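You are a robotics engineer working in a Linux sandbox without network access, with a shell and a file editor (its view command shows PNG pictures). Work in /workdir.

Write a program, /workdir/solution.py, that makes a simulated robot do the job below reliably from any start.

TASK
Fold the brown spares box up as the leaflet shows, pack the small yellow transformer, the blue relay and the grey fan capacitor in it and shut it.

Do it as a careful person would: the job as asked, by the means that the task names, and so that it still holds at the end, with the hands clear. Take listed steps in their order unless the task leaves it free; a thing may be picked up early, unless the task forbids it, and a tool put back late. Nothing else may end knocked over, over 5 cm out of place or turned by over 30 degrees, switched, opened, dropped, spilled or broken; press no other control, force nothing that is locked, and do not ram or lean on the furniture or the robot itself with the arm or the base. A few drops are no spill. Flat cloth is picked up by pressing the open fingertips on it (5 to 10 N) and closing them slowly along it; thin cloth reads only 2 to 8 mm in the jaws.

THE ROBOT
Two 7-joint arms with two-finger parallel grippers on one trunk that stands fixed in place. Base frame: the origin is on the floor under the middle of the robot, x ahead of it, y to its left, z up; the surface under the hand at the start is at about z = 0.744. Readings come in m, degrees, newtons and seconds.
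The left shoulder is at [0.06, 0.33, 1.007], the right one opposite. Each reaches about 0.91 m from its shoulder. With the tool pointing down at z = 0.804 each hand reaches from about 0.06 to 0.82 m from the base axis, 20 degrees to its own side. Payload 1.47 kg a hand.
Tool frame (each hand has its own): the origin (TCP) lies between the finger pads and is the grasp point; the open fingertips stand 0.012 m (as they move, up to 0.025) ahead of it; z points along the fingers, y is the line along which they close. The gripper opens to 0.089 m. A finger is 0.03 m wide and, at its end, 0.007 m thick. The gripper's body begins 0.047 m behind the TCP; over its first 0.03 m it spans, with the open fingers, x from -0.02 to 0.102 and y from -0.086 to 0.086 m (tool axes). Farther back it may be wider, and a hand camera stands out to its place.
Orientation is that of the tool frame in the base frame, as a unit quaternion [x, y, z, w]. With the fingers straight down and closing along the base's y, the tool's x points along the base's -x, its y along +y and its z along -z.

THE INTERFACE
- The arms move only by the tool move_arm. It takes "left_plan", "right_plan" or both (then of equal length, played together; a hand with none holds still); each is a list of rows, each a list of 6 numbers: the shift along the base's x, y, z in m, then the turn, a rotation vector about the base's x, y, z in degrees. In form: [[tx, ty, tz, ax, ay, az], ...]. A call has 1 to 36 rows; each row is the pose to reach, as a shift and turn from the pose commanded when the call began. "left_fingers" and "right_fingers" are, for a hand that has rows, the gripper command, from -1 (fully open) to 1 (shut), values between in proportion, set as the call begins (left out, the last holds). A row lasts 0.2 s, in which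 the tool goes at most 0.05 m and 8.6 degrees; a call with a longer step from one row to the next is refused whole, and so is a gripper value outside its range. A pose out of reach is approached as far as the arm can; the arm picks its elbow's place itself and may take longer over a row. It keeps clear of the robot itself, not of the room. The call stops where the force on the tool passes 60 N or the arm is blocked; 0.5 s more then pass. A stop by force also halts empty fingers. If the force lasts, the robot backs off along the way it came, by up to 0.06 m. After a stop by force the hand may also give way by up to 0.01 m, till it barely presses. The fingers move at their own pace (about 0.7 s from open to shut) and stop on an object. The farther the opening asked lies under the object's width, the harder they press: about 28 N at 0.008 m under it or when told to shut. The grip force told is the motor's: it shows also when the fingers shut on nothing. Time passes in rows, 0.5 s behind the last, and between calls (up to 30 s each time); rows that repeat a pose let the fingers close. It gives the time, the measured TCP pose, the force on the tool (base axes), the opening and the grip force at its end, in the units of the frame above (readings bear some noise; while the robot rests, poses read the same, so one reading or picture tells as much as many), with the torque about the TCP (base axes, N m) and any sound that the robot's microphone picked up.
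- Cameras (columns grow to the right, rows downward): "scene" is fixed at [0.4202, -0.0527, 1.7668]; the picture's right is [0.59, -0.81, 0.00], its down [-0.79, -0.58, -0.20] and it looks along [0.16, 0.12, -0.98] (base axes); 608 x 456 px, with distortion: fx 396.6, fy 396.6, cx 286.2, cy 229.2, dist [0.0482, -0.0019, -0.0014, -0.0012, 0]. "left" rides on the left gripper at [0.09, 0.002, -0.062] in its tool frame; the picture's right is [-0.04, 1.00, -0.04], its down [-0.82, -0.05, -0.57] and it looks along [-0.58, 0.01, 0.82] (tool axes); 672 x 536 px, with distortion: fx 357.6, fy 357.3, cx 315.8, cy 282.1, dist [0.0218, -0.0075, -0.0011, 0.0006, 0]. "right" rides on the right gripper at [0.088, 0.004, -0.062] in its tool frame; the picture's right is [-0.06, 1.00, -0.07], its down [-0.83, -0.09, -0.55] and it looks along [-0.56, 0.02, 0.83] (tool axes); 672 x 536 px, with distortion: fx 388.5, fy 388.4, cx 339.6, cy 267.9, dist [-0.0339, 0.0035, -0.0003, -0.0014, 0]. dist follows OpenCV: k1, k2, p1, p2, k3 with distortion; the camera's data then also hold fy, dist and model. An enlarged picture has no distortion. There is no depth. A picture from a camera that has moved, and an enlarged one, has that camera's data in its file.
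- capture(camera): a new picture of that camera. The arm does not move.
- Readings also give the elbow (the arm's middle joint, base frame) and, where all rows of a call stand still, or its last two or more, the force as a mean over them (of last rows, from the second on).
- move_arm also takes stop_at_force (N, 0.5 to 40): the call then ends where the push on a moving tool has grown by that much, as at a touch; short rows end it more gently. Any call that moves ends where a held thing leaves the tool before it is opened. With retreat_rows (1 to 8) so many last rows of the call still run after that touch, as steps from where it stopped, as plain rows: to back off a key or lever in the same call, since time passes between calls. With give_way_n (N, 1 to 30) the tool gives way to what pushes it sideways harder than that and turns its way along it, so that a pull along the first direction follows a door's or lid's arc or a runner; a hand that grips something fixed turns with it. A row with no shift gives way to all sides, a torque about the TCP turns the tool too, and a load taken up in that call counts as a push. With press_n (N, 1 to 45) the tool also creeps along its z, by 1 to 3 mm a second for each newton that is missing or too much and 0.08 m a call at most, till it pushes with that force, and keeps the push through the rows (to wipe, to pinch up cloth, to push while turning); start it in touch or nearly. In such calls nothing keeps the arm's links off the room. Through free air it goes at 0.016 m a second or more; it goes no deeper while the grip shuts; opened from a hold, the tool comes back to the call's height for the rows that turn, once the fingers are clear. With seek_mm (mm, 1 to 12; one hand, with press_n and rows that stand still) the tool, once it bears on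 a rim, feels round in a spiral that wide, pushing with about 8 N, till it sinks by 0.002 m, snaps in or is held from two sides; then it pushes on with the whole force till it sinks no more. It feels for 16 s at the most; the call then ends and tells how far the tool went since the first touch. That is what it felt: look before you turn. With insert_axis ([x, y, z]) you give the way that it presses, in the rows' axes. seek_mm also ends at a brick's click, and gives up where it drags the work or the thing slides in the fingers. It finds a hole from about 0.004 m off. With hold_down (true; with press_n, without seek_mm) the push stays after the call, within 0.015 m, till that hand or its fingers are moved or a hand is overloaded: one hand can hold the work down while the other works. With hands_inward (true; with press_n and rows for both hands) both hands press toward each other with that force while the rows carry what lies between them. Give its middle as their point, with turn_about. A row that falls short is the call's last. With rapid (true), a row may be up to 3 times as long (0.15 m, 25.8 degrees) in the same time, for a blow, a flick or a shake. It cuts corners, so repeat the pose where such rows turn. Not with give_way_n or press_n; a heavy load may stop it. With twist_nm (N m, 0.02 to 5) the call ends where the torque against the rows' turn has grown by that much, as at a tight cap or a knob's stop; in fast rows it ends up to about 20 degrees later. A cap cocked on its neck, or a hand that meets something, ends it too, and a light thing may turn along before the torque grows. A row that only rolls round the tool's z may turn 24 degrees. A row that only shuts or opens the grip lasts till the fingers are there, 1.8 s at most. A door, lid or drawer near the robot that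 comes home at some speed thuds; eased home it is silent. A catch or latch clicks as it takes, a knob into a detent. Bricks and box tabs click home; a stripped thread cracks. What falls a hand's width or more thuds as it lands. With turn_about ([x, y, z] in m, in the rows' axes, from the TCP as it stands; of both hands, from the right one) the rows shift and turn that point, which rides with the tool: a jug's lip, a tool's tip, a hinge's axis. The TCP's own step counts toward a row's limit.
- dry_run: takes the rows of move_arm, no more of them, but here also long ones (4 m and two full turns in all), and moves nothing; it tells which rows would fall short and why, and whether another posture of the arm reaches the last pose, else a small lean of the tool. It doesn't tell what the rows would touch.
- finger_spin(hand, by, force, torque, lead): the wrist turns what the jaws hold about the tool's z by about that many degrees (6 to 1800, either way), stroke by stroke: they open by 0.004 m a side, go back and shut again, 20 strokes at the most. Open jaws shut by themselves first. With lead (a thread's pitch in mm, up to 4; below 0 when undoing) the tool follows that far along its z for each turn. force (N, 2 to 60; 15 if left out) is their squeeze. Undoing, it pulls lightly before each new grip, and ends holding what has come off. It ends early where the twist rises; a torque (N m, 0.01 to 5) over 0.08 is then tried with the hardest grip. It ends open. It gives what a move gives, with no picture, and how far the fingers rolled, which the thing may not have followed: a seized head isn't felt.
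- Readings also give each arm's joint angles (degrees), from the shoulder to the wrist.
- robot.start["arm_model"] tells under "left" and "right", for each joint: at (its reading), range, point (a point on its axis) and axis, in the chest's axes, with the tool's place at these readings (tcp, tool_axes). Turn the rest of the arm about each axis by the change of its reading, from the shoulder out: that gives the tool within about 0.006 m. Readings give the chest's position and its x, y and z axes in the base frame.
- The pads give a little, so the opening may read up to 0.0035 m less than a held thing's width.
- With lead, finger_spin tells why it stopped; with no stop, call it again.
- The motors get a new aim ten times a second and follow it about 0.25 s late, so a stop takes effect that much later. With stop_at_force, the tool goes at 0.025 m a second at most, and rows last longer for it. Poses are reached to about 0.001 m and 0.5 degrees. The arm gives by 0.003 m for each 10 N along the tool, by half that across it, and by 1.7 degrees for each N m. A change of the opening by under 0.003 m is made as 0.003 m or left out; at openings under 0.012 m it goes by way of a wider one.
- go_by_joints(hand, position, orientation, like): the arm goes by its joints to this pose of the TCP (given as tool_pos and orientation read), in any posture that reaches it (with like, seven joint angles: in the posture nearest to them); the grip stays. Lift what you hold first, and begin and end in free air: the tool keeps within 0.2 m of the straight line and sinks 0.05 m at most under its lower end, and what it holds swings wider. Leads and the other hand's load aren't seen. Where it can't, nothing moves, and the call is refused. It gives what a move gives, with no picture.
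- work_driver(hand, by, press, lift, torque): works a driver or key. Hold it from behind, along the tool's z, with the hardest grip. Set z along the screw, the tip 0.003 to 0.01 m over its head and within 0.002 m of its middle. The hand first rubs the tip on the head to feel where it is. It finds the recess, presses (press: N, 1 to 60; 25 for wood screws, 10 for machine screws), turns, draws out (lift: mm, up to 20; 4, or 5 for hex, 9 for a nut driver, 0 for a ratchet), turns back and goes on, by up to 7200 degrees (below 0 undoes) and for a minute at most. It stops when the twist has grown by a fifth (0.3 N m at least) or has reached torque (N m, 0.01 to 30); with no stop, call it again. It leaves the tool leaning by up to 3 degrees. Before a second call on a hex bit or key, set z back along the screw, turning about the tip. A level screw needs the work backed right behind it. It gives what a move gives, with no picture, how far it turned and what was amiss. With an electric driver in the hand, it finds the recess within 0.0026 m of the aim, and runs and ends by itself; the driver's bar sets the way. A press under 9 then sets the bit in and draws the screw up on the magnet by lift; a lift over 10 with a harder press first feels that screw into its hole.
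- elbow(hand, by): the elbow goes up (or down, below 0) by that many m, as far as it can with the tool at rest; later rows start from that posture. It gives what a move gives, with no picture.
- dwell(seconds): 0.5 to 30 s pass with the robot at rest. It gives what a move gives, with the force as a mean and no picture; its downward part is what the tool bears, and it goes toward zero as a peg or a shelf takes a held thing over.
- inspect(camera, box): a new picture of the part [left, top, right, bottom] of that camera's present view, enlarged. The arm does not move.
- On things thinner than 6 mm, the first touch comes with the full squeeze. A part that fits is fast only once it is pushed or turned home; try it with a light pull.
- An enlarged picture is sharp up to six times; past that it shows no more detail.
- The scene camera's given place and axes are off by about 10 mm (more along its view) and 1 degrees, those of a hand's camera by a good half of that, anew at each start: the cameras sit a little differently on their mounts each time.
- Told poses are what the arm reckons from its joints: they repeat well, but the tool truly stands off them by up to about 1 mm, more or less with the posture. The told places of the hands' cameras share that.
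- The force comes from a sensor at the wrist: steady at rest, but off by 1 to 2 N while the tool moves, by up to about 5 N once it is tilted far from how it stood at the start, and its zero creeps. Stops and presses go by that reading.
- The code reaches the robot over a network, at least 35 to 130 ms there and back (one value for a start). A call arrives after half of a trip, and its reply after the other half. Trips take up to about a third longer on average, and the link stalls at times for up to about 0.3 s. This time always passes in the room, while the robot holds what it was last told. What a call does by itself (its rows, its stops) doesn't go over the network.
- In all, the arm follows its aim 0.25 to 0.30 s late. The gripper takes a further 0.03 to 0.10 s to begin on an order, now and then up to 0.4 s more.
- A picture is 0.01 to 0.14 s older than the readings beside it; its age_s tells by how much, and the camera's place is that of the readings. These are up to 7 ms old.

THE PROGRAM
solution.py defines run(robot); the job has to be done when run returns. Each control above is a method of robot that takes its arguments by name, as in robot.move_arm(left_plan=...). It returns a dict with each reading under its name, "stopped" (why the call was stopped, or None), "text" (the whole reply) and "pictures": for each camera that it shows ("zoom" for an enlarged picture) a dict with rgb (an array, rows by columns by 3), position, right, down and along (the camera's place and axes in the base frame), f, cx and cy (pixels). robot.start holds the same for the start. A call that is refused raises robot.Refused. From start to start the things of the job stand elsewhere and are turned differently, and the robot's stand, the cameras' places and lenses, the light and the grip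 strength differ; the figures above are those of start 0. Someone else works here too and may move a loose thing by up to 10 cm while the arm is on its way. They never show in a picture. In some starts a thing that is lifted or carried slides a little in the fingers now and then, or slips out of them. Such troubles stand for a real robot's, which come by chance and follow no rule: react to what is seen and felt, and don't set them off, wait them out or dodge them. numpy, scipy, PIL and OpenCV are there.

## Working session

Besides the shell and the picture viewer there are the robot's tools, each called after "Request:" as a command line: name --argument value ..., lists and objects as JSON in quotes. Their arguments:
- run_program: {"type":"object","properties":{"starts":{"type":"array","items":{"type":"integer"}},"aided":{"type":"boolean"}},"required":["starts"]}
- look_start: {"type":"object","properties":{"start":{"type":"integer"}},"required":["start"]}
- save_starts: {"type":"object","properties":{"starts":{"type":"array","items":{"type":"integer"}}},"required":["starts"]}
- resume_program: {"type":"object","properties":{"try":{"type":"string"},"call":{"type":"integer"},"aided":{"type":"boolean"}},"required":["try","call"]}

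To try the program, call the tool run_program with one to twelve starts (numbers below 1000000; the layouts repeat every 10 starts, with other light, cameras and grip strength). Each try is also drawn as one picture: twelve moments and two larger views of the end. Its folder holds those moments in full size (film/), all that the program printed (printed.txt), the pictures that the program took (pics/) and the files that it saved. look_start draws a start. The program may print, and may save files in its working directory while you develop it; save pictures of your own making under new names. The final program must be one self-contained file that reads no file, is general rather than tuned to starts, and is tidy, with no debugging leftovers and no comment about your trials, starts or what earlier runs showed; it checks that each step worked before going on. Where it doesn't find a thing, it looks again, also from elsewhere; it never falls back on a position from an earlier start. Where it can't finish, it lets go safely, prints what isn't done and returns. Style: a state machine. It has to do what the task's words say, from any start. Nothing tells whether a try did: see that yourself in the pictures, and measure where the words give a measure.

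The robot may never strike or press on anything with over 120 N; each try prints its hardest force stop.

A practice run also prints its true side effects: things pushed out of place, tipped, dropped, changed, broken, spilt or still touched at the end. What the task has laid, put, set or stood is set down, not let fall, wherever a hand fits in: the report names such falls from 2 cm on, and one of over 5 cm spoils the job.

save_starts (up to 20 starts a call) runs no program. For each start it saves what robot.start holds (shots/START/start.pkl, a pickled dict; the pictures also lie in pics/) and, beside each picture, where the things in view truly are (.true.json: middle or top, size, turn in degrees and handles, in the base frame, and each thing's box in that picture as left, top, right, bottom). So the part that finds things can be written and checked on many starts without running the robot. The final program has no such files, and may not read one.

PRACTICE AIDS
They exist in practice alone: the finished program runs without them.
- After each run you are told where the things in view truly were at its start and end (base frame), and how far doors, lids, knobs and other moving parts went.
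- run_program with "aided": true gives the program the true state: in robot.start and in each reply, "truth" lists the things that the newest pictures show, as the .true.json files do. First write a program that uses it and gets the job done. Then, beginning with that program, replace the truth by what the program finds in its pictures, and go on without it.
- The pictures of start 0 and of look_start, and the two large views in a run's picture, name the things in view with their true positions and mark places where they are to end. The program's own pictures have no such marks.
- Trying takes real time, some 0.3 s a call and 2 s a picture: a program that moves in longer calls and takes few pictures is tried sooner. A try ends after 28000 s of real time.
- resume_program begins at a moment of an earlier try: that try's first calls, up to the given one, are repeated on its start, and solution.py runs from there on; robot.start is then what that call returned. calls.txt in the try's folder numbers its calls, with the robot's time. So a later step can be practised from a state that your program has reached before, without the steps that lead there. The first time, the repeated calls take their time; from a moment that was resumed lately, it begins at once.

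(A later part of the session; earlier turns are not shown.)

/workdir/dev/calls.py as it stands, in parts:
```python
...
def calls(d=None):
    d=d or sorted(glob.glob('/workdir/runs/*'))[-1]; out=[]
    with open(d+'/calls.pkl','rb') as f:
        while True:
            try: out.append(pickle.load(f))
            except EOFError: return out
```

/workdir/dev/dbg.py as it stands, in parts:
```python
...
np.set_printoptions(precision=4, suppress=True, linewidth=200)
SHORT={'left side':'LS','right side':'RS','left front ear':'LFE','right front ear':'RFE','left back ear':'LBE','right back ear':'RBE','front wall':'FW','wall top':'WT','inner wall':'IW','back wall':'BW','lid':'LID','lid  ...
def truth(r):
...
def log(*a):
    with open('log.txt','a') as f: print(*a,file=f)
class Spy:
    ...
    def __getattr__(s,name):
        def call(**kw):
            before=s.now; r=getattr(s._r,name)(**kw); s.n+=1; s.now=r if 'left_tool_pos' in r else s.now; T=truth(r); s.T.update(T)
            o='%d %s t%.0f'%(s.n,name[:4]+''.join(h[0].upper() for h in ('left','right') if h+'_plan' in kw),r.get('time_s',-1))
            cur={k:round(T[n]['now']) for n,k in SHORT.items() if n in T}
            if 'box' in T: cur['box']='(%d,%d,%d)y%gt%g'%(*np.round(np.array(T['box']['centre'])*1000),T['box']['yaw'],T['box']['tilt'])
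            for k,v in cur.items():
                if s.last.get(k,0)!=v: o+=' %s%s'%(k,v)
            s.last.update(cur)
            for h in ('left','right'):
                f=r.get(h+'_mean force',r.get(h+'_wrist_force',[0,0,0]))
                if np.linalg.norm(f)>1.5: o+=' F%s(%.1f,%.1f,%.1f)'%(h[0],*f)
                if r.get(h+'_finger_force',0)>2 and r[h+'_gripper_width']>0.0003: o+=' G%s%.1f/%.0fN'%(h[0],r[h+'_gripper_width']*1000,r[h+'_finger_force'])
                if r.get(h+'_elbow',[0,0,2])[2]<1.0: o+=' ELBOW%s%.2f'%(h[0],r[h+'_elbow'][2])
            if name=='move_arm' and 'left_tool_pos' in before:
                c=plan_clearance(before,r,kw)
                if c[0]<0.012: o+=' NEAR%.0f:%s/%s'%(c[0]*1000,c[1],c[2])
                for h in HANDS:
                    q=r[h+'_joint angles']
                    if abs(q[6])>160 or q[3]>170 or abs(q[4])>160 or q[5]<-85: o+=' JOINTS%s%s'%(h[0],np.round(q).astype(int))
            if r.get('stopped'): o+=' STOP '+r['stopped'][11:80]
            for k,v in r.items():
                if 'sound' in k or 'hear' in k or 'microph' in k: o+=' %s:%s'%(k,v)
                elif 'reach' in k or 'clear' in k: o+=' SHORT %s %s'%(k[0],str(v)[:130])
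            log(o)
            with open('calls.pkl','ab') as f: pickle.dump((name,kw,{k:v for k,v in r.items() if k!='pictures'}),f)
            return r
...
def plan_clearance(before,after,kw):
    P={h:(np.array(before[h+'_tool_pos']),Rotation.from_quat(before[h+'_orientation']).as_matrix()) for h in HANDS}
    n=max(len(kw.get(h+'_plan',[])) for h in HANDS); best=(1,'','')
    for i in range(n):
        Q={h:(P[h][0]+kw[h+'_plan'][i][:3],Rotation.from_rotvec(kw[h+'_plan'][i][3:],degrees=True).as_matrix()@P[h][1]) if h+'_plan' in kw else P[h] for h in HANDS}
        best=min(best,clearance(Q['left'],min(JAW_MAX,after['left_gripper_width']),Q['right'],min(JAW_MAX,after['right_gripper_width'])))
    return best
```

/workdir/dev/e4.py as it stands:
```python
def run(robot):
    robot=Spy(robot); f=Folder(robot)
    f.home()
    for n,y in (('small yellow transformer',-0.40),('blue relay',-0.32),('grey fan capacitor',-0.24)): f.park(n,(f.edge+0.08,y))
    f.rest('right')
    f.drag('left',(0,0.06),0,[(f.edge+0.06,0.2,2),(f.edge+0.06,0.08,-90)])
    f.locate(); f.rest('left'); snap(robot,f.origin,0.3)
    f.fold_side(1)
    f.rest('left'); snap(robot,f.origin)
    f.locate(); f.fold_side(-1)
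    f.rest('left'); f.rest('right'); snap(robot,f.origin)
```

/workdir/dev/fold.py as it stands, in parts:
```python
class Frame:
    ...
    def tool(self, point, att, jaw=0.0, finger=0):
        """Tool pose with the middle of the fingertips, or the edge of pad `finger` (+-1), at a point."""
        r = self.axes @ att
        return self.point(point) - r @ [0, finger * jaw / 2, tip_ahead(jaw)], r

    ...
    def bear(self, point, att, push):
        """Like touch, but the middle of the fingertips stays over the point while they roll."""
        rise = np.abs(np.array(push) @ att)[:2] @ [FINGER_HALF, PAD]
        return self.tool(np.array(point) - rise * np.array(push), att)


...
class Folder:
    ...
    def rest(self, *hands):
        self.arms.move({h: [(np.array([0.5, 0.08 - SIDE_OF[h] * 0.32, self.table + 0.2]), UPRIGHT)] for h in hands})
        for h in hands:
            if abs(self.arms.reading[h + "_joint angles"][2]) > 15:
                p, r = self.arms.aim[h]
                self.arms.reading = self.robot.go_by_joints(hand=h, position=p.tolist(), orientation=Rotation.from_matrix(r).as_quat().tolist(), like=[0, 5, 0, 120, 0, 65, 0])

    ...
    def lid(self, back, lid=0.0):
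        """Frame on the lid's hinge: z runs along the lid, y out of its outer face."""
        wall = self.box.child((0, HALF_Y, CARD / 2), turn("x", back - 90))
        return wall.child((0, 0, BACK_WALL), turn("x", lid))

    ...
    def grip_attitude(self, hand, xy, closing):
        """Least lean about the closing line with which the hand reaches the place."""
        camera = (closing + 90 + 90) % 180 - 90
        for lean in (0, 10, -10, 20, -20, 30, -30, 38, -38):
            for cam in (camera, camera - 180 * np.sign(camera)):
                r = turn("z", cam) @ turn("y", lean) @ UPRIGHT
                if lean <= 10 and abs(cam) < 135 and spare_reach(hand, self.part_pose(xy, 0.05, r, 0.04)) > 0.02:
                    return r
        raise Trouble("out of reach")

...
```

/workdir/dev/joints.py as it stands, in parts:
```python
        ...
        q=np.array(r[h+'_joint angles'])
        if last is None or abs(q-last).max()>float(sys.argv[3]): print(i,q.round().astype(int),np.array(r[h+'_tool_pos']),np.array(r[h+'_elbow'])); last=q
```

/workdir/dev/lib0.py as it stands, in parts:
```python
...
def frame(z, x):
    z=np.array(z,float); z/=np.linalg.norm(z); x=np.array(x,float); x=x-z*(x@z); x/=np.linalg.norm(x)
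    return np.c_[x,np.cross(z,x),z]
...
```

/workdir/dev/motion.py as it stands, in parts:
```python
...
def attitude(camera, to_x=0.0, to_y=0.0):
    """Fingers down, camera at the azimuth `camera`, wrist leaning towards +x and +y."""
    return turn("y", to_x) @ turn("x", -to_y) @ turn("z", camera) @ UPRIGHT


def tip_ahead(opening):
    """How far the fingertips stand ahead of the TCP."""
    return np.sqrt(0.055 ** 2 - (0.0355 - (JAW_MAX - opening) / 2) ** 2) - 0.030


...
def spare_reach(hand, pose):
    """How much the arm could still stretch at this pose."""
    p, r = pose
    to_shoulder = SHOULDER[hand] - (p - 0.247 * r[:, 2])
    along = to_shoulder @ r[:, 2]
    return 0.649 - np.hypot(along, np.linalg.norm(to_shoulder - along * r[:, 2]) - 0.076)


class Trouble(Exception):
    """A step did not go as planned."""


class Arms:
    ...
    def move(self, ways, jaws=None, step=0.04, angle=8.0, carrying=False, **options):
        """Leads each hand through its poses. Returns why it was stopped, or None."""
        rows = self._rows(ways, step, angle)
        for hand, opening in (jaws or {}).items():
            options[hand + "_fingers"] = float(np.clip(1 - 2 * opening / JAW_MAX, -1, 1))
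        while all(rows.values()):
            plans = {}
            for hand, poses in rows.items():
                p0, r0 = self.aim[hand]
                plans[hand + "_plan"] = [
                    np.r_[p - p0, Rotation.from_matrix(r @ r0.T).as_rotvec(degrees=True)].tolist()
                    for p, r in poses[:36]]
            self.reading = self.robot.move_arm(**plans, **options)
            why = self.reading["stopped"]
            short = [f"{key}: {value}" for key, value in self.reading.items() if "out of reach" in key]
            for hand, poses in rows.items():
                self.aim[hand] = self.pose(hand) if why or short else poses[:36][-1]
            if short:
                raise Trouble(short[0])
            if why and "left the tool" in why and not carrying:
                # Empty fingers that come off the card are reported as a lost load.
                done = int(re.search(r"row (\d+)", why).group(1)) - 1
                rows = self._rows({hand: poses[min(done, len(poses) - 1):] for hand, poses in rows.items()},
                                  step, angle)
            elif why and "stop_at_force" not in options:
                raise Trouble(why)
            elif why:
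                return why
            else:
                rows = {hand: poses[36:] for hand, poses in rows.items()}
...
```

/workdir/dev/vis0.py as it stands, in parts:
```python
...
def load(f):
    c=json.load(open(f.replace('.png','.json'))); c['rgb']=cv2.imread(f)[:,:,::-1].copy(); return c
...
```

View /workdir/tmp/m.png

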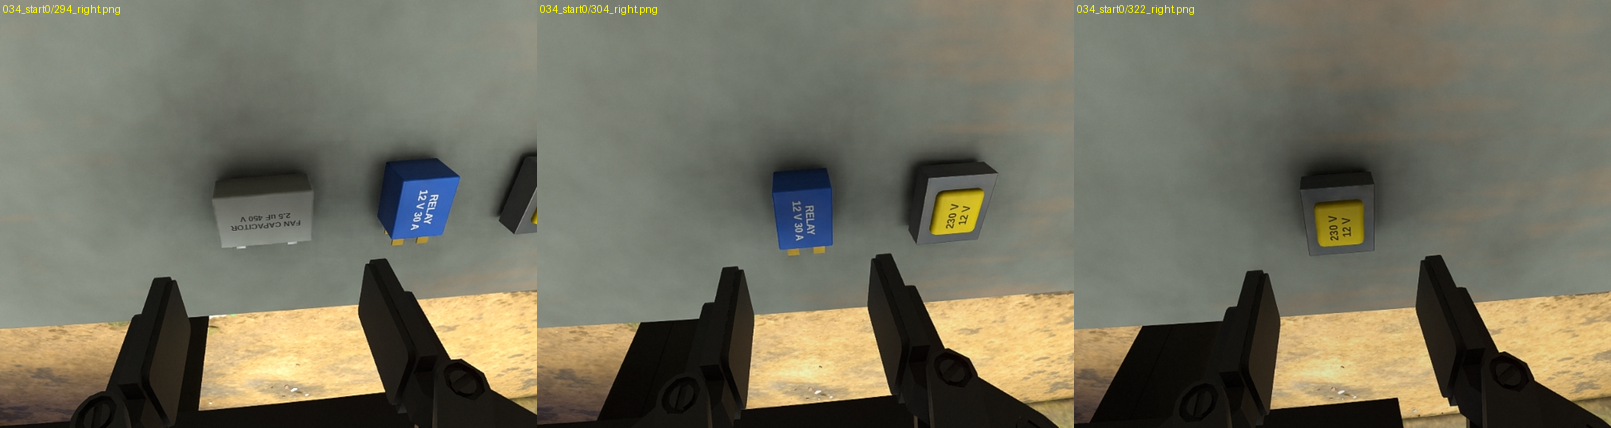

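```bash
cd /workdir && df -h . | tail -1 && cat > dev/a_motion.py <<'E'
"""Folds the spares box, packs the three parts in it and shuts it.

The box is tracked by fitting a jointed model of the blank to edges in the hand cameras' pictures.
Each state of the job looks first, acts only on what is still undone, and names the next state.
"""
import re
from collections import Counter
from typing import NamedTuple

import cv2
import numpy as np
from scipy.optimize import least_squares
from scipy.spatial.transform import Rotation

HANDS = ("left", "right")
SIDE = {"left": -1, "right": 1}
OTHER = {"left": "right", "right": "left"}
SHOULDER = {"left": np.array([0.06, 0.33, 1.007]), "right": np.array([0.06, -0.33, 1.007])}
ELBOW_UP = [0, 5, 0, 120, 0, 65, 0]
JAW_MAX = 0.0889
FINGERTIP = np.array([0.015, 0.0065])  # half the size of the shut fingers' end
UPRIGHT = np.diag([1.0, -1.0, -1.0])
UP = np.array([0.0, 0.0, 1.0])
DOWN = -UP


# ---------------------------------------------------------------- geometry

def turn(axis, degrees):
    c, s = np.cos(np.radians(degrees)), np.sin(np.radians(degrees))
    shift = "xyz".index(axis)
    return np.roll([[1, 0, 0], [0, c, -s], [0, s, c]], (shift, shift), (0, 1))


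def attitude(camera, to_x=0.0, to_y=0.0):
    """Fingers down, camera at the azimuth `camera`, wrist leaning towards +x and +y."""
    return turn("y", to_x) @ turn("x", -to_y) @ turn("z", camera) @ UPRIGHT


def sweep(first, last, step):
    return np.linspace(first, last, int(np.ceil(abs(last - first) / step)) + 1)


def wrapped(degrees, period=360):
    return (degrees + period / 2) % period - period / 2


def moved(pose, by):
    return pose[0] + by, pose[1]


def tip_ahead(opening):
    """How far the fingertips stand ahead of the TCP."""
    return np.sqrt(0.055 ** 2 - (0.0355 - (JAW_MAX - opening) / 2) ** 2) - 0.030


def spare_reach(hand, pose):
    """How much the arm could still stretch at this pose."""
    p, r = pose
    to_shoulder = SHOULDER[hand] - (p - 0.247 * r[:, 2])
    along = to_shoulder @ r[:, 2]
    return 0.649 - np.hypot(along, np.linalg.norm(to_shoulder - along * r[:, 2]) - 0.076)


class Frame:
    """A place and axes in the base frame. Its methods take points and attitudes in its own axes."""

    def __init__(self, origin, axes):
        self.origin, self.axes = np.array(origin, float), axes

    @property
    def yaw(self):
        return np.degrees(np.arctan2(self.axes[1, 0], self.axes[0, 0]))

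    def point(self, p):
        return self.origin + np.array(p) @ self.axes.T

    def local(self, p):
        return (np.array(p) - self.origin) @ self.axes

    def child(self, offset, rotation):
        return Frame(self.point(offset), self.axes @ rotation)

    def tool(self, point, att, jaw=0.0, finger=0):
        """Tool pose with the middle of the fingertips, or the edge of pad `finger` (+-1), at a point."""
        r = self.axes @ att
        return self.point(point) - r @ [0, finger * jaw / 2, tip_ahead(jaw)], r

    def touch(self, point, att, push):
        """Tool pose in which the leading edge of the shut fingers, pushing along `push`, is at a point."""
        lead = np.clip(5 * (np.array(push) @ att)[:2], -1, 1) * FINGERTIP
        return self.tool(np.array(point) - att[:, :2] @ lead, att)

    def bear(self, point, att, push):
        """Like touch, but the middle of the fingertips stays over the point while they roll."""
        rise = np.abs(np.array(push) @ att)[:2] @ FINGERTIP
        return self.tool(np.array(point) - rise * np.array(push), att)


class Trouble(Exception):
    """A step did not go as planned."""


# ---------------------------------------------------------------- arms

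class Arms:
    """Moves the hands through absolute poses (position, rotation matrix)."""

    def __init__(self, robot):
        self.robot = robot
        self.reading = robot.start
        self.aim = {hand: self.pose(hand) for hand in HANDS}

    def pose(self, hand):
        return (np.array(self.reading[hand + "_tool_pos"]),
                Rotation.from_quat(self.reading[hand + "_orientation"]).as_matrix())

    def opening(self, hand):
        return self.reading[hand + "_gripper_width"]

    def fingertips(self, hand):
        p, r = self.pose(hand)
        return p + r[:, 2] * tip_ahead(self.opening(hand))

    def give(self, hand):
        """How far the load on a hand has pushed it off its aim."""
        return self.pose(hand)[0] - self.aim[hand][0]

    def _rows(self, ways, step, angle):
        rows = {hand: [self.aim[hand]] for hand in ways}
        for i in range(max(map(len, ways.values()))):
            legs = {}
            for hand, way in ways.items():
                (p0, r0), (p1, r1) = rows[hand][-1], way[min(i, len(way) - 1)]
                legs[hand] = p0, r0, p1 - p0, Rotation.from_matrix(r1 @ r0.T).as_rotvec()
            count = int(np.ceil(max(max(np.linalg.norm(d) / step, np.degrees(np.linalg.norm(v)) / angle, 1)
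                                    for _, _, d, v in legs.values()) - 1e-6))
            for hand, (p0, r0, d, v) in legs.items():
                rows[hand] += [(p0 + d * k / count, Rotation.from_rotvec(v * k / count).as_matrix() @ r0)
                               for k in range(1, count + 1)]
        return {hand: poses[1:] for hand, poses in rows.items()}

    def move(self, ways, jaws=None, step=0.04, angle=8.0, carrying=False, **options):
        """Leads each hand through its poses. Tells whether an asked-for touch ended the move."""
        rows = self._rows(ways, step, angle)
        for hand, opening in (jaws or {}).items():
            options[hand + "_fingers"] = float(np.clip(1 - 2 * opening / JAW_MAX, -1, 1))
        while all(rows.values()):
            plans = {}
            for hand, poses in rows.items():
                p0, r0 = self.aim[hand]
                plans[hand + "_plan"] = [
                    np.r_[p - p0, Rotation.from_matrix(r @ r0.T).as_rotvec(degrees=True)].tolist()
                    for p, r in poses[:36]]
            self.reading = self.robot.move_arm(**plans, **options)
            why = self.reading["stopped"]
            short = [f"{key}: {value}" for key, value in self.reading.items() if "out of reach" in key]
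            for hand, poses in rows.items():
                self.aim[hand] = self.pose(hand) if why or short else poses[:36][-1]
            if short:
                raise Trouble(short[0])
            if not why:
                rows = {hand: poses[36:] for hand, poses in rows.items()}
            elif "left the tool" in why and not carrying:
                # Empty fingers that come off the card are reported as a lost load.
                done = int(re.search(r"row (\d+)", why).group(1)) - 1
                rows = self._rows({hand: poses[min(done, len(poses) - 1):] for hand, poses in rows.items()},
                                  step, angle)
            elif "as was asked" in why:
                return True
            else:
                raise Trouble(why)
        return False

    def go(self, hand, way, jaw=None, **options):
        return self.move({hand: way}, None if jaw is None else {hand: jaw}, **options)

    def approach(self, hand, way, **options):
        """A move on which the hand should meet nothing."""
        if self.go(hand, way, stop_at_force=6, **options):
            raise Trouble(f"the {hand} hand met something on its way")

    def shift(self, hand, by, **options):
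        return self.go(hand, [moved(self.aim[hand], by)], **options)

    def set_jaw(self, hand, opening):
        self.go(hand, [self.aim[hand]] * 2, jaw=opening)

    def let_go(self, hand, jaw, back):
        self.set_jaw(hand, jaw)
        self.shift(hand, -back * self.aim[hand][1][:, 2])

    def straighten(self, hand):
        """Brings a drifted elbow back over the arm; the hand must be in free air."""
        if abs(self.reading[hand + "_joint angles"][2]) > 20:
            p, r = self.aim[hand]
            try:
                self.reading = self.robot.go_by_joints(
                    hand=hand, position=p.tolist(), orientation=Rotation.from_matrix(r).as_quat().tolist(),
                    like=ELBOW_UP)
            except self.robot.Refused:
                return
            if self.reading["stopped"]:
                self.aim[hand] = self.pose(hand)
E
cat > dev/b_model.py <<'E'


# ---------------------------------------------------------------- the box and the parts

CARD = 0.003
HALF_X, HALF_Y = 0.0865, 0.0765  # the base, between its creases; +y is towards the lid
LID_LENGTH = 0.1423
WALL_HEIGHT = 0.0515
EDGE_ON = turn("x", 90)  # in a panel's axes: fingers astride it, pointing at its crease


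class Panel(NamedTuple):
    """A panel of the blank. Its x runs along its crease, y away from it, z out of its inner face."""
    parent: str
    crease: np.ndarray
    heading: np.ndarray
    outline: np.ndarray


def blank_panels():
    """The cutting pattern, given in mm."""
    def mirrored(*half):
        return list(half) + [(-x, y) for x, y in half[::-1]]

    pattern = {
        "base": (None, (0, 0), 0, mirrored((86.5, -76.5), (86.5, 76.5))),
        "front": ("base", (0, -76.5), 180, mirrored((88.2, 0), (88.2, 49))),
        "top": ("front", (0, 49), 0, mirrored((84.5, 0), (84.5, 6.5))),
        "inner": ("top", (0, 6.5), 0, mirrored((84.5, 0), (81, 45.5))),
        "back": ("base", (0, 76.5), 0, mirrored((86.3, 0), (86.3, 48.2))),
        "lid": ("back", (0, 48.2), 0, mirrored((82.5, 0), (82.5, 142.3))),
        "flap": ("lid", (0, 142.3), 0, mirrored((77, 0), (65, 38.5))),
    }
    front_ear = ((3.2, 0), (3.2, 60.2), (36.5, 60.2), (47, 40.2), (47, 0))
    back_ear = ((3.2, 0), (3.2, 55.2), (36, 55.2), (46, 35.2), (46, 0))
    wing = ((6.3, 0), (13, 15), (27, 27), (49, 39.5), (119.3, 39.5), (134.8, 0))
    for name, s in SIDE.items():
        side = name + " side"
        pattern[side] = ("base", (s * 86.5, 0), -90 * s, mirrored((73.3, 0), (73.3, 48.5)))
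        pattern[name + " front ear"] = (side, (s * 73.3, 0), -90 * s, [(-s * x, y) for x, y in front_ear])
        pattern[name + " back ear"] = (side, (-s * 73.3, 0), 90 * s, [(s * x, y) for x, y in back_ear])
        pattern[name + " wing"] = ("lid", (s * 82, 0), -90 * s, [(-s * x, y) for x, y in wing])
    return {name: Panel(parent, np.r_[crease, 0] / 1000, turn("z", heading), np.array(outline) / 1000)
            for name, (parent, crease, heading, outline) in pattern.items()}


PANELS = blank_panels()


class Box:
    """Where the box stands (x, y, yaw, table height) and how far each crease is folded.

    The angle of "inner" is the whole curl of the inner wall against the front wall; the narrow
    wall top between them takes its share of that.
    """

    def __init__(self, place, table, angle=None):
        self.place, self.table = np.array(place, float), table
        self.angle = dict(angle or dict.fromkeys(PANELS, 0.0))
        self.frame = Frame((*self.place[:2], table), turn("z", self.place[2]))

    def at(self, place):
        return Box(place, self.table, self.angle)

    def bent(self, angles):
        return Box(self.place, self.table, {**self.angle, **angles})

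    def panel(self, name):
        if name == "base":
            return self.frame.child((0, 0, CARD / 2), np.eye(3))
        top = np.interp(self.angle["inner"], [0, 92, 179], [0, 74, 84])
        angle = {"top": top, "inner": self.angle["inner"] - top}.get(name, self.angle[name])
        panel = PANELS[name]
        return self.panel(panel.parent).child(panel.crease, panel.heading @ turn("x", angle))

    def outside(self, name, x, y):
        """A point on a panel's outer face and the direction that folds it, in the box's axes."""
        panel = self.panel(name)
        return self.frame.local(panel.point((x, y, -CARD / 2))), panel.axes[:, 2] @ self.frame.axes


class Part(NamedTuple):
    """A part's body: the frame under its middle and its size. It is gripped along its y."""
    frame: Frame
    size: np.ndarray
E
cat > dev/d_job.py <<'E'


# ---------------------------------------------------------------- the job

# Places of the box (x, y, yaw), reckoned from the table's front edge.
HALFWAY = (0.09, 0.04)
OVER_EDGE = (-0.01, 0.10, -90)
SIDEWAYS = (0.07, 0.08, 0)
PACKING = (0.11, 0.09, 0)
WING_PLACE = {"left": (0.13, 0.10, 72), "right": (0.09, 0.07, -90)}
WING_SWING = {"left": 72, "right": 30}
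PARKING = [(x, y) for x in (0.09, 0.17) for y in (-0.44, -0.365, -0.29)]
CLEAR_OF_BOX = -0.26
BERTH = {"capacitor": (0.036, 0.005), "relay": (-0.034, 0.032), "transformer": (-0.034, -0.021)}

# Least angles at which the creases have to rest for the next step to work.
SIDE_UP, FRONT_EAR_IN, BACK_EAR_IN, WALL_RAISED, WING_IN, FLAP_IN = 85, 84, 88, 28, 91, 35
SET = 0.65  # share of a further bend that a crease keeps
HOLD = 4  # seconds for a crease to take its set
VISITS = 10


class Job:
    def __init__(self, robot):
        self.robot = robot
        self.arms = Arms(robot)
        self.sight = Sight(robot)
        self.box = Box((0.6, 0.18, 0), 0.744)
        self.bench = None
        self.parts = {}
        self.packed = set()
        self.bends = {}
        self.loaded = False
        self.locked = False

    # -- looking

    def view_pose(self, hand, target, aside, height):
        x = np.clip(target[0] - 0.02, 0.46, 0.58)
        lean = np.clip(np.degrees(np.arctan2(x + 0.02 - target[0], height + 0.1)) - 30, -45, 0)
        return np.array([x, target[1] - SIDE[hand] * aside, self.box.table + height]), attitude(0, lean)

    def hover(self, *hands, aside=0.16):
        self.arms.move({hand: [self.view_pose(hand, self.box.place, aside, 0.24)] for hand in hands},
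                       jaws=dict.fromkeys(hands, 0.0))
        for hand in hands:
            self.arms.straighten(hand)

    def glance(self, *creases):
        self.box = self.sight.track(self.box, [self.sight.shoot(hand) for hand in HANDS], creases)

    def look(self, *creases):
        self.hover(*HANDS)
        self.glance(*creases)

    def on_bench(self, x, y, yaw):
        return np.r_[self.bench.point((x, y, 0))[:2], self.bench.yaw + yaw]

    def lies_at(self, place, within=0.009):
        off = self.box.place - self.on_bench(*place)
        return abs(off[0]) < within and abs(off[1]) < 3 * within and abs(wrapped(off[2])) < 500 * within

    # -- holding and sliding the box

    def press(self, spots, force):
        """Sets shut fingers down on the card; spots: hand -> (x, y, attitude) in the box's axes."""
        def at(*heights):
            return {hand: [self.box.frame.touch((x, y, z), att, DOWN) for z in heights]
                    for hand, (x, y, att) in spots.items()}
        self.arms.move(at(0.13, 0.06), jaws=dict.fromkeys(spots, 0.0))
        if self.arms.move(at(0.012), stop_at_force=6):
            raise Trouble("the fingers met something above the card")
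        self.arms.move(at(0.007, CARD + 0.0005))
        self.arms.move(at(*[CARD + 0.0005] * 5), press_n=force, hold_down=True, insert_axis=DOWN.tolist())

    def hold(self, hand, x, y, att, force=15):
        self.press({hand: (x, y, att)}, force)
        before = self.box.place
        self.glance()
        if np.hypot(*(self.box.place - before)[:2]) > 0.012:
            raise Trouble("the box moved before it was held")

    def release(self, *hands):
        aim = self.arms.aim
        self.arms.move({hand: [moved(aim[hand], 0.02 * UP)] * 2 for hand in hands}, step=0.008)
        aim.update({hand: self.arms.pose(hand) for hand in hands})
        self.arms.move({hand: [moved(aim[hand], 0.09 * UP)] for hand in hands})

    def drag(self, spots, goal):
        """Slides the box to a place with fingers pressed on the given spots."""
        start = self.box.place
        change = np.r_[goal[:2] - start[:2], wrapped(goal[2] - start[2])]
        lean = {"left": attitude(0, -10, 12), "right": attitude(0, -10, -20)}
        self.press({hand: (*spot, self.box.frame.axes.T @ lean[hand]) for hand, spot in spots.items()}, 10)
        frames = [self.box.at(start + change * [t * t if change[0] < 0 else t, t, t]).frame
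                  for t in np.linspace(0, 1, 9)[1:]]
        self.arms.move({hand: [f.touch((*spot, CARD + 0.0005), f.axes.T @ lean[hand], DOWN) for f in frames]
                        for hand, spot in spots.items()}, step=0.015, press_n=10, insert_axis=DOWN.tolist())
        self.release(*spots)

    # -- folding the tray

    def overbend(self, crease, first, wanted, most):
        """How far to bend a crease: further each time, by what it has sprung back too much."""
        more = (wanted - self.box.angle[crease]) / SET
        self.bends[crease] = min(most, self.bends[crease] + min(more, 15)) if crease in self.bends else first
        return self.bends[crease]

    def fold_side(self, hand):
        """Lifts the overhanging side from below and bends it over the base."""
        s, name = SIDE[hand], hand + " side"
        bend = self.overbend(name, 168, 92, 182)
        self.hold(OTHER[hand], -s * 0.01, 0.04, attitude(90, -s * 8))
        box, att = self.box, attitude(90 + 90 * s, s * 55)

        def pose(angle):
            spot, push = box.bent({name: angle}).outside(name, s * 0.045, np.interp(angle, [-10, 30], [0.043, 0.038]))
            return box.frame.touch(spot, att, push)

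        def beside(x, z):
            return box.frame.touch((s * x, -0.045, z), att, UP)

        self.arms.go(hand, [beside(0.17, 0.1), beside(0.17, -0.006), beside(0.15, -0.008), beside(0.135, -0.008)])
        self.arms.go(hand, [pose(a) for a in sweep(-10, bend, 6)])
        self.robot.dwell(seconds=HOLD)
        self.arms.go(hand, [pose(a) for a in sweep(bend, 50, 12)] + [beside(0.17, 0.1)])
        self.release(OTHER[hand])

    def fold_ears(self, hand, names):
        s = SIDE[hand]
        self.hold(OTHER[hand], -s * 0.03, 0.035, attitude(90, -s * 14), 12)
        box, att = self.box.bent({hand + " side": 90}), attitude(90 - 90 * s, s * 8)

        def pose(name, angle):
            height = np.copysign(0.022, PANELS[name].outline[0, 0])
            spot, push = box.bent({name: angle}).outside(name, height, 0.038)
            return box.frame.bear(spot, att, push)

        for name in names:
            first = min(box.angle[name] - 22, 30)
            bend = self.overbend(name, 162 if "back" in name else 158, 94, 176)
            self.arms.go(hand, [moved(pose(name, first), 0.07 * UP), moved(pose(name, first), 0.035 * UP)])
            self.arms.approach(hand, [pose(name, first)])
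            self.arms.go(hand, [pose(name, a) for a in sweep(first, bend, 10)])
            self.robot.dwell(seconds=HOLD)
            self.arms.go(hand, [pose(name, a) for a in sweep(bend, 55, 15)] + [moved(pose(name, 55), 0.07 * UP)])
        self.release(OTHER[hand])

    def raise_front(self):
        """Lifts the overhanging front wall by its end."""
        self.hold("left", 0.0, 0.035, attitude(90, -8))
        box, att = self.box, attitude(180, 60)

        def pose(angle, x=0.075):
            spot, _ = box.bent({"front": angle}).outside("front", -x, 0.036)
            return box.frame.touch(spot + 0.007 * DOWN, att, (0, 0.5, 1))

        above = box.frame.tool((0.14, -0.125, 0.1), att)
        self.arms.go("right", [above, pose(-15, 0.13), pose(-15)])
        self.arms.go("right", [pose(a) for a in sweep(-15, 96, 7)])
        self.robot.dwell(seconds=HOLD)
        self.arms.go("right", [pose(a) for a in sweep(92, 25, 12)] + [pose(25, 0.13), above])
        self.release("left")

    def roll_front(self):
        """Curls the inner wall over the front ears and squeezes it against the front wall."""
        arms = self.arms
        self.hold("left", 0, 0.04, attitude(90, 0, 12))
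        box = self.box

        def spot(front, curl, reach):
            return box.bent({"front": front, "inner": curl}).outside("inner", 0, reach)

        def nudge(front, curl, back=0.0, up=0.0):
            point, push = spot(front, curl, 0.03)
            return box.frame.touch(point + [0, -back, up], attitude(0, 0, -55 + curl / 3), push)

        def jaw(curl):
            return 0.0095 + 0.066 * np.cos(np.radians(max(curl, 90) / 2))

        def wrap(front, curl, back=0.0):
            point, push = spot(front, curl, 0.033)
            return box.frame.tool(point - back * push, attitude(0, 0, -min(45, 90 - curl / 2)), jaw(curl), finger=-1)

        arms.go("right", [nudge(25, 0, 0.035, 0.09), nudge(25, 0, 0.035), nudge(25, 0)])
        way = [nudge(a, np.interp(a, [50, 90], [0, 50])) for a in sweep(25, 90, 6)]
        way += [nudge(90, curl) for curl in sweep(55, 92, 6)]
        arms.go("right", way)
        self.robot.dwell(seconds=HOLD)
        arms.go("right", way[:4:-2] + [nudge(45, 30, 0.025)])
        arms.go("right", [arms.aim["right"]] * 2 + [wrap(45, 30, 0.035)], jaw=jaw(30))
        arms.go("right", [wrap(*a) for a in np.linspace((45, 30), (90, 65), 10)], step=0.01)
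        arms.go("right", [wrap(90, curl) for curl in sweep(65, 90, 5)])
        for curl in range(90, 181, 15):
            arms.go("right", [wrap(90, min(180, curl + 15))] * 3, jaw=jaw(curl), angle=4)
        arms.set_jaw("right", 0)
        self.release("left")
        for _ in range(3):
            if arms.opening("right") < 0.011:
                break
            arms.set_jaw("right", 0.03)
            arms.set_jaw("right", 0)
        self.robot.dwell(seconds=HOLD)
        squeezed = 0.006 < arms.opening("right") < 0.011
        arms.let_go("right", 0.03, 0.05)
        if not squeezed:
            raise Trouble("the inner wall did not come down against the front wall")

    def lock_tabs(self):
        """Presses the rolled wall down, so that its tabs click into their slots."""
        top = self.box.frame.tool((0, -0.070, WALL_HEIGHT), UPRIGHT)
        self.arms.go("right", [moved(top, 0.06 * UP), moved(top, 0.008 * UP)])
        self.locked = self.arms.go("right", [moved(top, 0.014 * DOWN)], step=0.002, stop_at_force=12)
        self.arms.go("right", [moved(top, 0.06 * UP)])

    def raise_back(self):
        """Lifts the back wall and the lid by the overhanging wing."""
        self.hold("right", 0.0, -0.005, attitude(0, 0, -8))
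        box, att = self.box, turn("z", 20) @ attitude(0, 0, 55)

        def pose(angle, out=0.0):
            spot, push = box.bent({"back": angle}).outside("lid", -0.106, 0.108)
            return box.frame.touch(spot + out * np.array([-0.35, 1, 0]), att, push)

        self.arms.go("left", [moved(pose(-4, 0.035), 0.1 * UP), moved(pose(-4, 0.035), 0.03 * UP)])
        self.arms.approach("left", [pose(-4, 0.035), pose(-4)])
        self.arms.go("left", [pose(a) for a in sweep(-4, 97, 4)])
        self.robot.dwell(seconds=HOLD)
        self.arms.go("left", [pose(a) for a in sweep(97, 30, 6)] + [pose(30, 0.1), moved(pose(30, 0.1), 0.14 * UP)])
        self.release("right")

    # -- folding the lid's panels

    def lid_grip(self, back=82, lid=8, depth=0.02):
        panel = self.box.bent({"back": back, "lid": lid}).panel("lid")
        return panel.tool((0, LID_LENGTH - depth, 0), EDGE_ON, CARD)

    def grip_card(self, hand):
        self.arms.set_jaw(hand, 0)
        if not 0.001 < self.arms.opening(hand) < 0.006:
            raise Trouble(f"the {hand} hand did not get hold of the card")

    def lid_way(self):
        """Poses of the hand that holds the lid, from where the lid rests to upright."""
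        return [self.lid_grip(*a) for a in np.linspace((self.box.angle["back"], self.box.angle["lid"]), (82, 8), 9)]

    def take_lid(self):
        rest = self.box.angle["back"], self.box.angle["lid"]
        self.hover("right", aside=0.34)
        outside = self.lid_grip(*rest, -0.06)
        self.arms.go("left", [moved(outside, 0.06 * UP), outside], jaw=0.05)
        self.arms.approach("left", [self.lid_grip(*rest)])
        self.grip_card("left")
        self.arms.go("left", self.lid_way())

    def carry(self, place):
        way = []
        for between in np.linspace(self.box.place, self.on_bench(*place), 16):
            self.box = self.box.at(between)
            way.append(self.lid_grip())
        self.arms.go("left", way, step=0.02, angle=6)

    def fold_wing(self, side):
        """Breaks the crease by turning the gripped wing, then pinches the wing towards the lid."""
        arms, s, name, swing = self.arms, SIDE[side], side + " wing", WING_SWING[side]
        gap = CARD + 0.0395 * np.sin(np.radians(self.overbend(name, 166, 97, 176)))
        self.carry(WING_PLACE[side])
        upright = self.box.bent({"back": 82, "lid": 8})
        crease = upright.bent({name: 0}).panel(name).child((-s * 0.082, 0, 0), np.eye(3))
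        att = EDGE_ON @ turn("z", 90 + 90 * s)
        held = arms.aim["left"]
        grip, away = (crease.tool((0, y, 0), att, CARD) for y in (0.01, 0.065))

        def about(pose, angle):
            return crease.origin + turn("z", angle) @ (pose[0] - crease.origin), turn("z", angle) @ pose[1]

        def twist(pose, first, last):
            shares = sweep(first, last, 0.07)
            arms.move({"left": [about(held, s * swing * t) for t in shares],
                       "right": [about(pose, s * (swing - 95) * t) for t in shares]})

        def pad(angle, reach=0.03):
            return crease.tool(turn("x", angle) @ (0, reach, -CARD / 2), att, 0.04, finger=-s)

        arms.go("right", [away], jaw=0.04)
        arms.approach("right", [grip])
        self.grip_card("right")
        twist(grip, 0, 1)
        self.robot.dwell(seconds=HOLD)
        twist(grip, 1, 0.55)
        arms.let_go("right", 0.04, 0.055)
        twist(away, 0.55, 0)
        arms.go("right", [pad(25, 0.05)] + [pad(a) for a in sweep(35, 135, 8)] + [pad(140, 0.033)])
        arms.set_jaw("right", 0.022)
        arms.go("right", [crease.tool((0, -0.04, (gap - CARD) / 2), att, gap)])
        arms.set_jaw("right", gap)
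        self.robot.dwell(seconds=HOLD)
        arms.let_go("right", JAW_MAX, 0.09)
        self.hover("right", aside=0.34)

    def fold_flap(self):
        """Creases the flap no further than needed: its spring is what keeps the lid shut."""
        def pose(angle, reach=0.01):
            return self.box.bent({"flap": angle}).panel("flap").tool((-0.02, reach, 0), EDGE_ON, CARD)

        now = self.box.angle["flap"]
        self.hover("right", aside=0.34)
        self.arms.go("left", [moved(pose(now, 0.06), 0.06 * UP), pose(now, 0.06)], jaw=0.05)
        self.arms.approach("left", [pose(now)])
        self.grip_card("left")
        self.arms.go("left", [pose(a) for a in sweep(now, 98, 6)])
        self.robot.dwell(seconds=HOLD)
        self.arms.go("left", [pose(a) for a in sweep(98, 55, 6)])
        self.arms.let_go("left", 0.05, 0.08)

    # -- handling the parts

    def find(self, name):
        """Looks for a part where it was last seen, then over the rest of the table."""
        places = [self.bench.point((0.14, y, 0)) for y in (-0.1, -0.33, 0.12)]
        for place in ([self.parts[name].frame.origin] if name in self.parts else []) + places:
            for _ in range(3):
                views = []
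                for aside in (0.1, 0.0):
                    self.arms.go("right", [self.view_pose("right", place, aside, 0.2)], jaw=JAW_MAX)
                    views.append(self.sight.shoot("right"))
                part = self.sight.find_part(name, views, self.box, self.bench)
                if part is None:
                    break
                if np.linalg.norm(part.frame.origin - place) < 0.05:
                    self.parts[name] = part
                    return part
                place = part.frame.origin
        self.parts.pop(name, None)
        raise Trouble(f"the {name} is not to be seen")

    @staticmethod
    def grasp_pose(point, att, width):
        """The pose with the fingertips just clear of the surface at a point."""
        clear = 0.005 + FINGERTIP[0] * abs(att[2, 0])
        return point + clear * UP - att[:, 2] * tip_ahead(width), att

    def grasp_attitude(self, part):
        """The least lean about the closing line with which the hand reaches the part."""
        camera = wrapped(part.frame.yaw, 180)
        for lean in (0, -10, 10, -20, -30, -38):
            for azimuth in (camera, camera - np.copysign(180, camera)):
                att = turn("z", azimuth) @ attitude(0, lean)
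                pose = self.grasp_pose(part.frame.origin + 0.05 * UP, att, part.size[1])
                if abs(azimuth) < 135 and spare_reach("right", pose) > 0.02:
                    return att
        raise Trouble("a part lies out of reach")

    def pick(self, part):
        arms, width = self.arms, part.size[1]
        grasp = self.grasp_pose(part.frame.origin, self.grasp_attitude(part), width)
        arms.straighten("right")
        arms.go("right", [moved(grasp, 0.06 * UP - 0.04 * grasp[1][:, 2]), moved(grasp, 0.05 * UP)], jaw=width + 0.022)
        arms.approach("right", [grasp])
        arms.set_jaw("right", width - 0.012)
        if abs(arms.opening("right") - width) > 0.006:
            arms.set_jaw("right", width + 0.022)
            raise Trouble("the fingers did not close on the part")
        self.loaded = True
        arms.shift("right", 0.03 * UP, step=0.015, carrying=True)

    def put(self, point, yaw, wall=None):
        """Carries the held part low, rising only at `wall`, and sets it down by touch."""
        arms, width = self.arms, self.arms.opening("right")
        att = arms.aim["right"][1]
        att = turn("z", yaw - np.degrees(np.arctan2(att[1, 0], att[0, 0]))) @ att
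        down = self.grasp_pose(point, att, width)
        way = [moved(down, 0.03 * UP)]
        if wall is not None:
            before = self.grasp_pose(wall, att, width)
            way = [moved(before, 0.03 * UP), moved(before, 0.062 * UP), moved(down, 0.059 * UP)] + way
        arms.go("right", way, step=0.025, angle=6, carrying=True)
        if not arms.go("right", [moved(down, 0.012 * DOWN)], step=0.003, stop_at_force=3, carrying=True):
            raise Trouble("the part did not come to rest")
        arms.set_jaw("right", width + 0.009)
        self.loaded = False
        arms.shift("right", 0.08 * UP)

    def in_box(self, part):
        """Whether the part lies inside, clear of where the wings and the flap will come."""
        corners = part.frame.point([part.size * (i, j, 0) for i in (-0.5, 0.5) for j in (-0.5, 0.5)])
        return np.all(np.abs(self.box.frame.local(corners)[:, :2]) < (0.07, 0.057))

    # -- shutting

    def shut_lid(self):
        """The left hand brings the lid over, then backs the box while the right tucks the flap in."""
        arms, box = self.arms, self.box
        rest = box.angle["back"], box.angle["lid"]

        def front(y, z, lean=-28):
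            return box.frame.touch((0, y, z), attitude(0, 0, lean), (0, 1, 0))

        def behind(y, z):
            return box.frame.touch((0, y, z), attitude(0, 0, 40), (0, -1, 0))

        def on_top(z):
            return box.frame.touch((0, -0.052, z), attitude(0, 0, -5), DOWN)

        def push(back, lid):
            reach = np.interp(back + lid, [45, 120, 150], [0.125, 0.102, 0.1])
            spot, way = box.bent({"back": back, "lid": lid}).outside("lid", 0, reach)
            return box.frame.bear(spot, attitude(0, -10, np.interp(back + lid, [35, 90, 150], [65, 55, 45])), way)

        def tuck(lid, flap, more=0.0):
            (_, y, z), _ = box.bent({"back": 90, "lid": lid, "flap": flap}).outside("flap", 0, 0.025)
            return front(y + more, z)

        arms.go("right", [front(-0.1, 0.13, -40), front(-0.1, 0.03, -40), front(-0.078, 0.03, -40)])
        first = push(rest[0] - 13, rest[1])
        wide = moved(first, box.frame.axes @ (0, 0.03, 0))
        arms.go("left", [moved(wide, 0.13 * UP), wide, first])
        arms.go("left", [push(a, rest[1]) for a in sweep(rest[0] - 13, 90, 5)]
                + [push(90, a) for a in sweep(rest[1], 45, 5)])
        arms.go("right", [front(-0.12, 0.04, -40), front(-0.12, 0.16), tuck(45, 10)])
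        arms.move({"left": [push(90, a) for a in sweep(45, 57, 4)], "right": [tuck(a, 10) for a in sweep(45, 57, 4)]})
        arms.go("right", [tuck(57, box.angle["flap"]), tuck(60, 62)])
        arms.go("left", [behind(0.02, 0.14), behind(0.1, 0.1), behind(0.1, 0.04), behind(0.077, 0.04)])
        arms.go("right", [tuck(*a) for a in np.linspace((60, 62), (65, 96), 8)])
        give = (arms.give("left") - arms.give("right")) @ box.frame.axes[:, 1]
        more = np.clip(give + 0.001, 0.002, 0.007)
        arms.go("right", [tuck(68, 106, more), tuck(72, 106, more), tuck(75, 104, more), front(more - 0.064, 0.059)],
                step=0.003)
        arms.go("right", [front(-0.08, 0.059)], step=0.003)
        arms.go("right", [front(-0.08, 0.1), on_top(0.1)])
        blocked = arms.go("right", [on_top(WALL_HEIGHT - 0.001)], stop_at_force=10)
        self.robot.dwell(seconds=0.5 if blocked else HOLD)
        arms.go("right", [on_top(0.11), front(-0.11, 0.15)], step=0.008)
        arms.go("left", [behind(0.13, 0.04), behind(0.17, 0.2)], step=0.01)

    # -- the states

    def survey(self):
        """find the blank and the table"""
        arms = self.arms
        views = []
        if arms.aim["left"][1][0, 0] < 0:
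            views = [self.sight.shoot(hand) for hand in HANDS]
            arms.move({hand: [(np.array([0.46, -s * 0.24, 1.0]), attitude(s * a)) for a in (90, 0)]
                       for hand, s in SIDE.items()})
        self.hover(*HANDS, aside=0.2)
        views += [self.sight.shoot(hand) for hand in HANDS]
        self.box = self.sight.find_blank(views, self.box)
        arms.move({"left": [(np.array([0.55, self.box.place[1] + 0.17, 0.96]), attitude(65, -10))],
                   "right": [(np.array([0.55, min(self.box.place[1], 0.2) - 0.2, 0.96]), attitude(-55, -10))]})
        views += [self.sight.shoot(hand) for hand in HANDS]
        spot = self.box.frame.tool((-0.04, 0.04, CARD), self.box.frame.axes.T @ UPRIGHT)
        arms.go("left", [moved(spot, 0.08 * UP), moved(spot, 0.02 * UP)])
        if not arms.go("left", [moved(spot, 0.02 * DOWN)], step=0.002, stop_at_force=4):
            raise Trouble("the fingers did not meet the card")
        table = arms.fingertips("left")[2] - CARD
        arms.shift("left", 0.08 * UP)
        self.box = self.sight.calibrate(views, Box(self.box.place, table))
        self.bench = self.sight.find_bench(views[-4:], self.box)
        return self.clear

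    def clear(self):
        """set the parts aside"""
        self.hover("left", aside=0.25)
        for name in BERTH:
            if name not in self.parts:
                self.find(name)
        sideways = {name: self.bench.local(part.frame.origin)[1] for name, part in self.parts.items()}
        in_the_way = [name for name in BERTH if sideways[name] > CLEAR_OF_BOX]
        if not in_the_way:
            return self.sides
        name = min(in_the_way, key=sideways.get)
        part = self.find(name)
        others = [other.frame.origin for other in self.parts.values() if other is not part]
        spots = [self.bench.point((x, y, 0)) for x, y in PARKING]
        spot = max(spots, key=lambda p: min([0.065] + [np.linalg.norm(p - other) for other in others]))
        self.pick(part)
        self.put(spot, self.bench.yaw)
        self.parts[name] = Part(Frame(spot, self.bench.axes), part.size)
        self.find(name)
        return self.clear

    def to_edge(self):
        """Slides the blank a step towards hanging over the table's edge, front wall first."""
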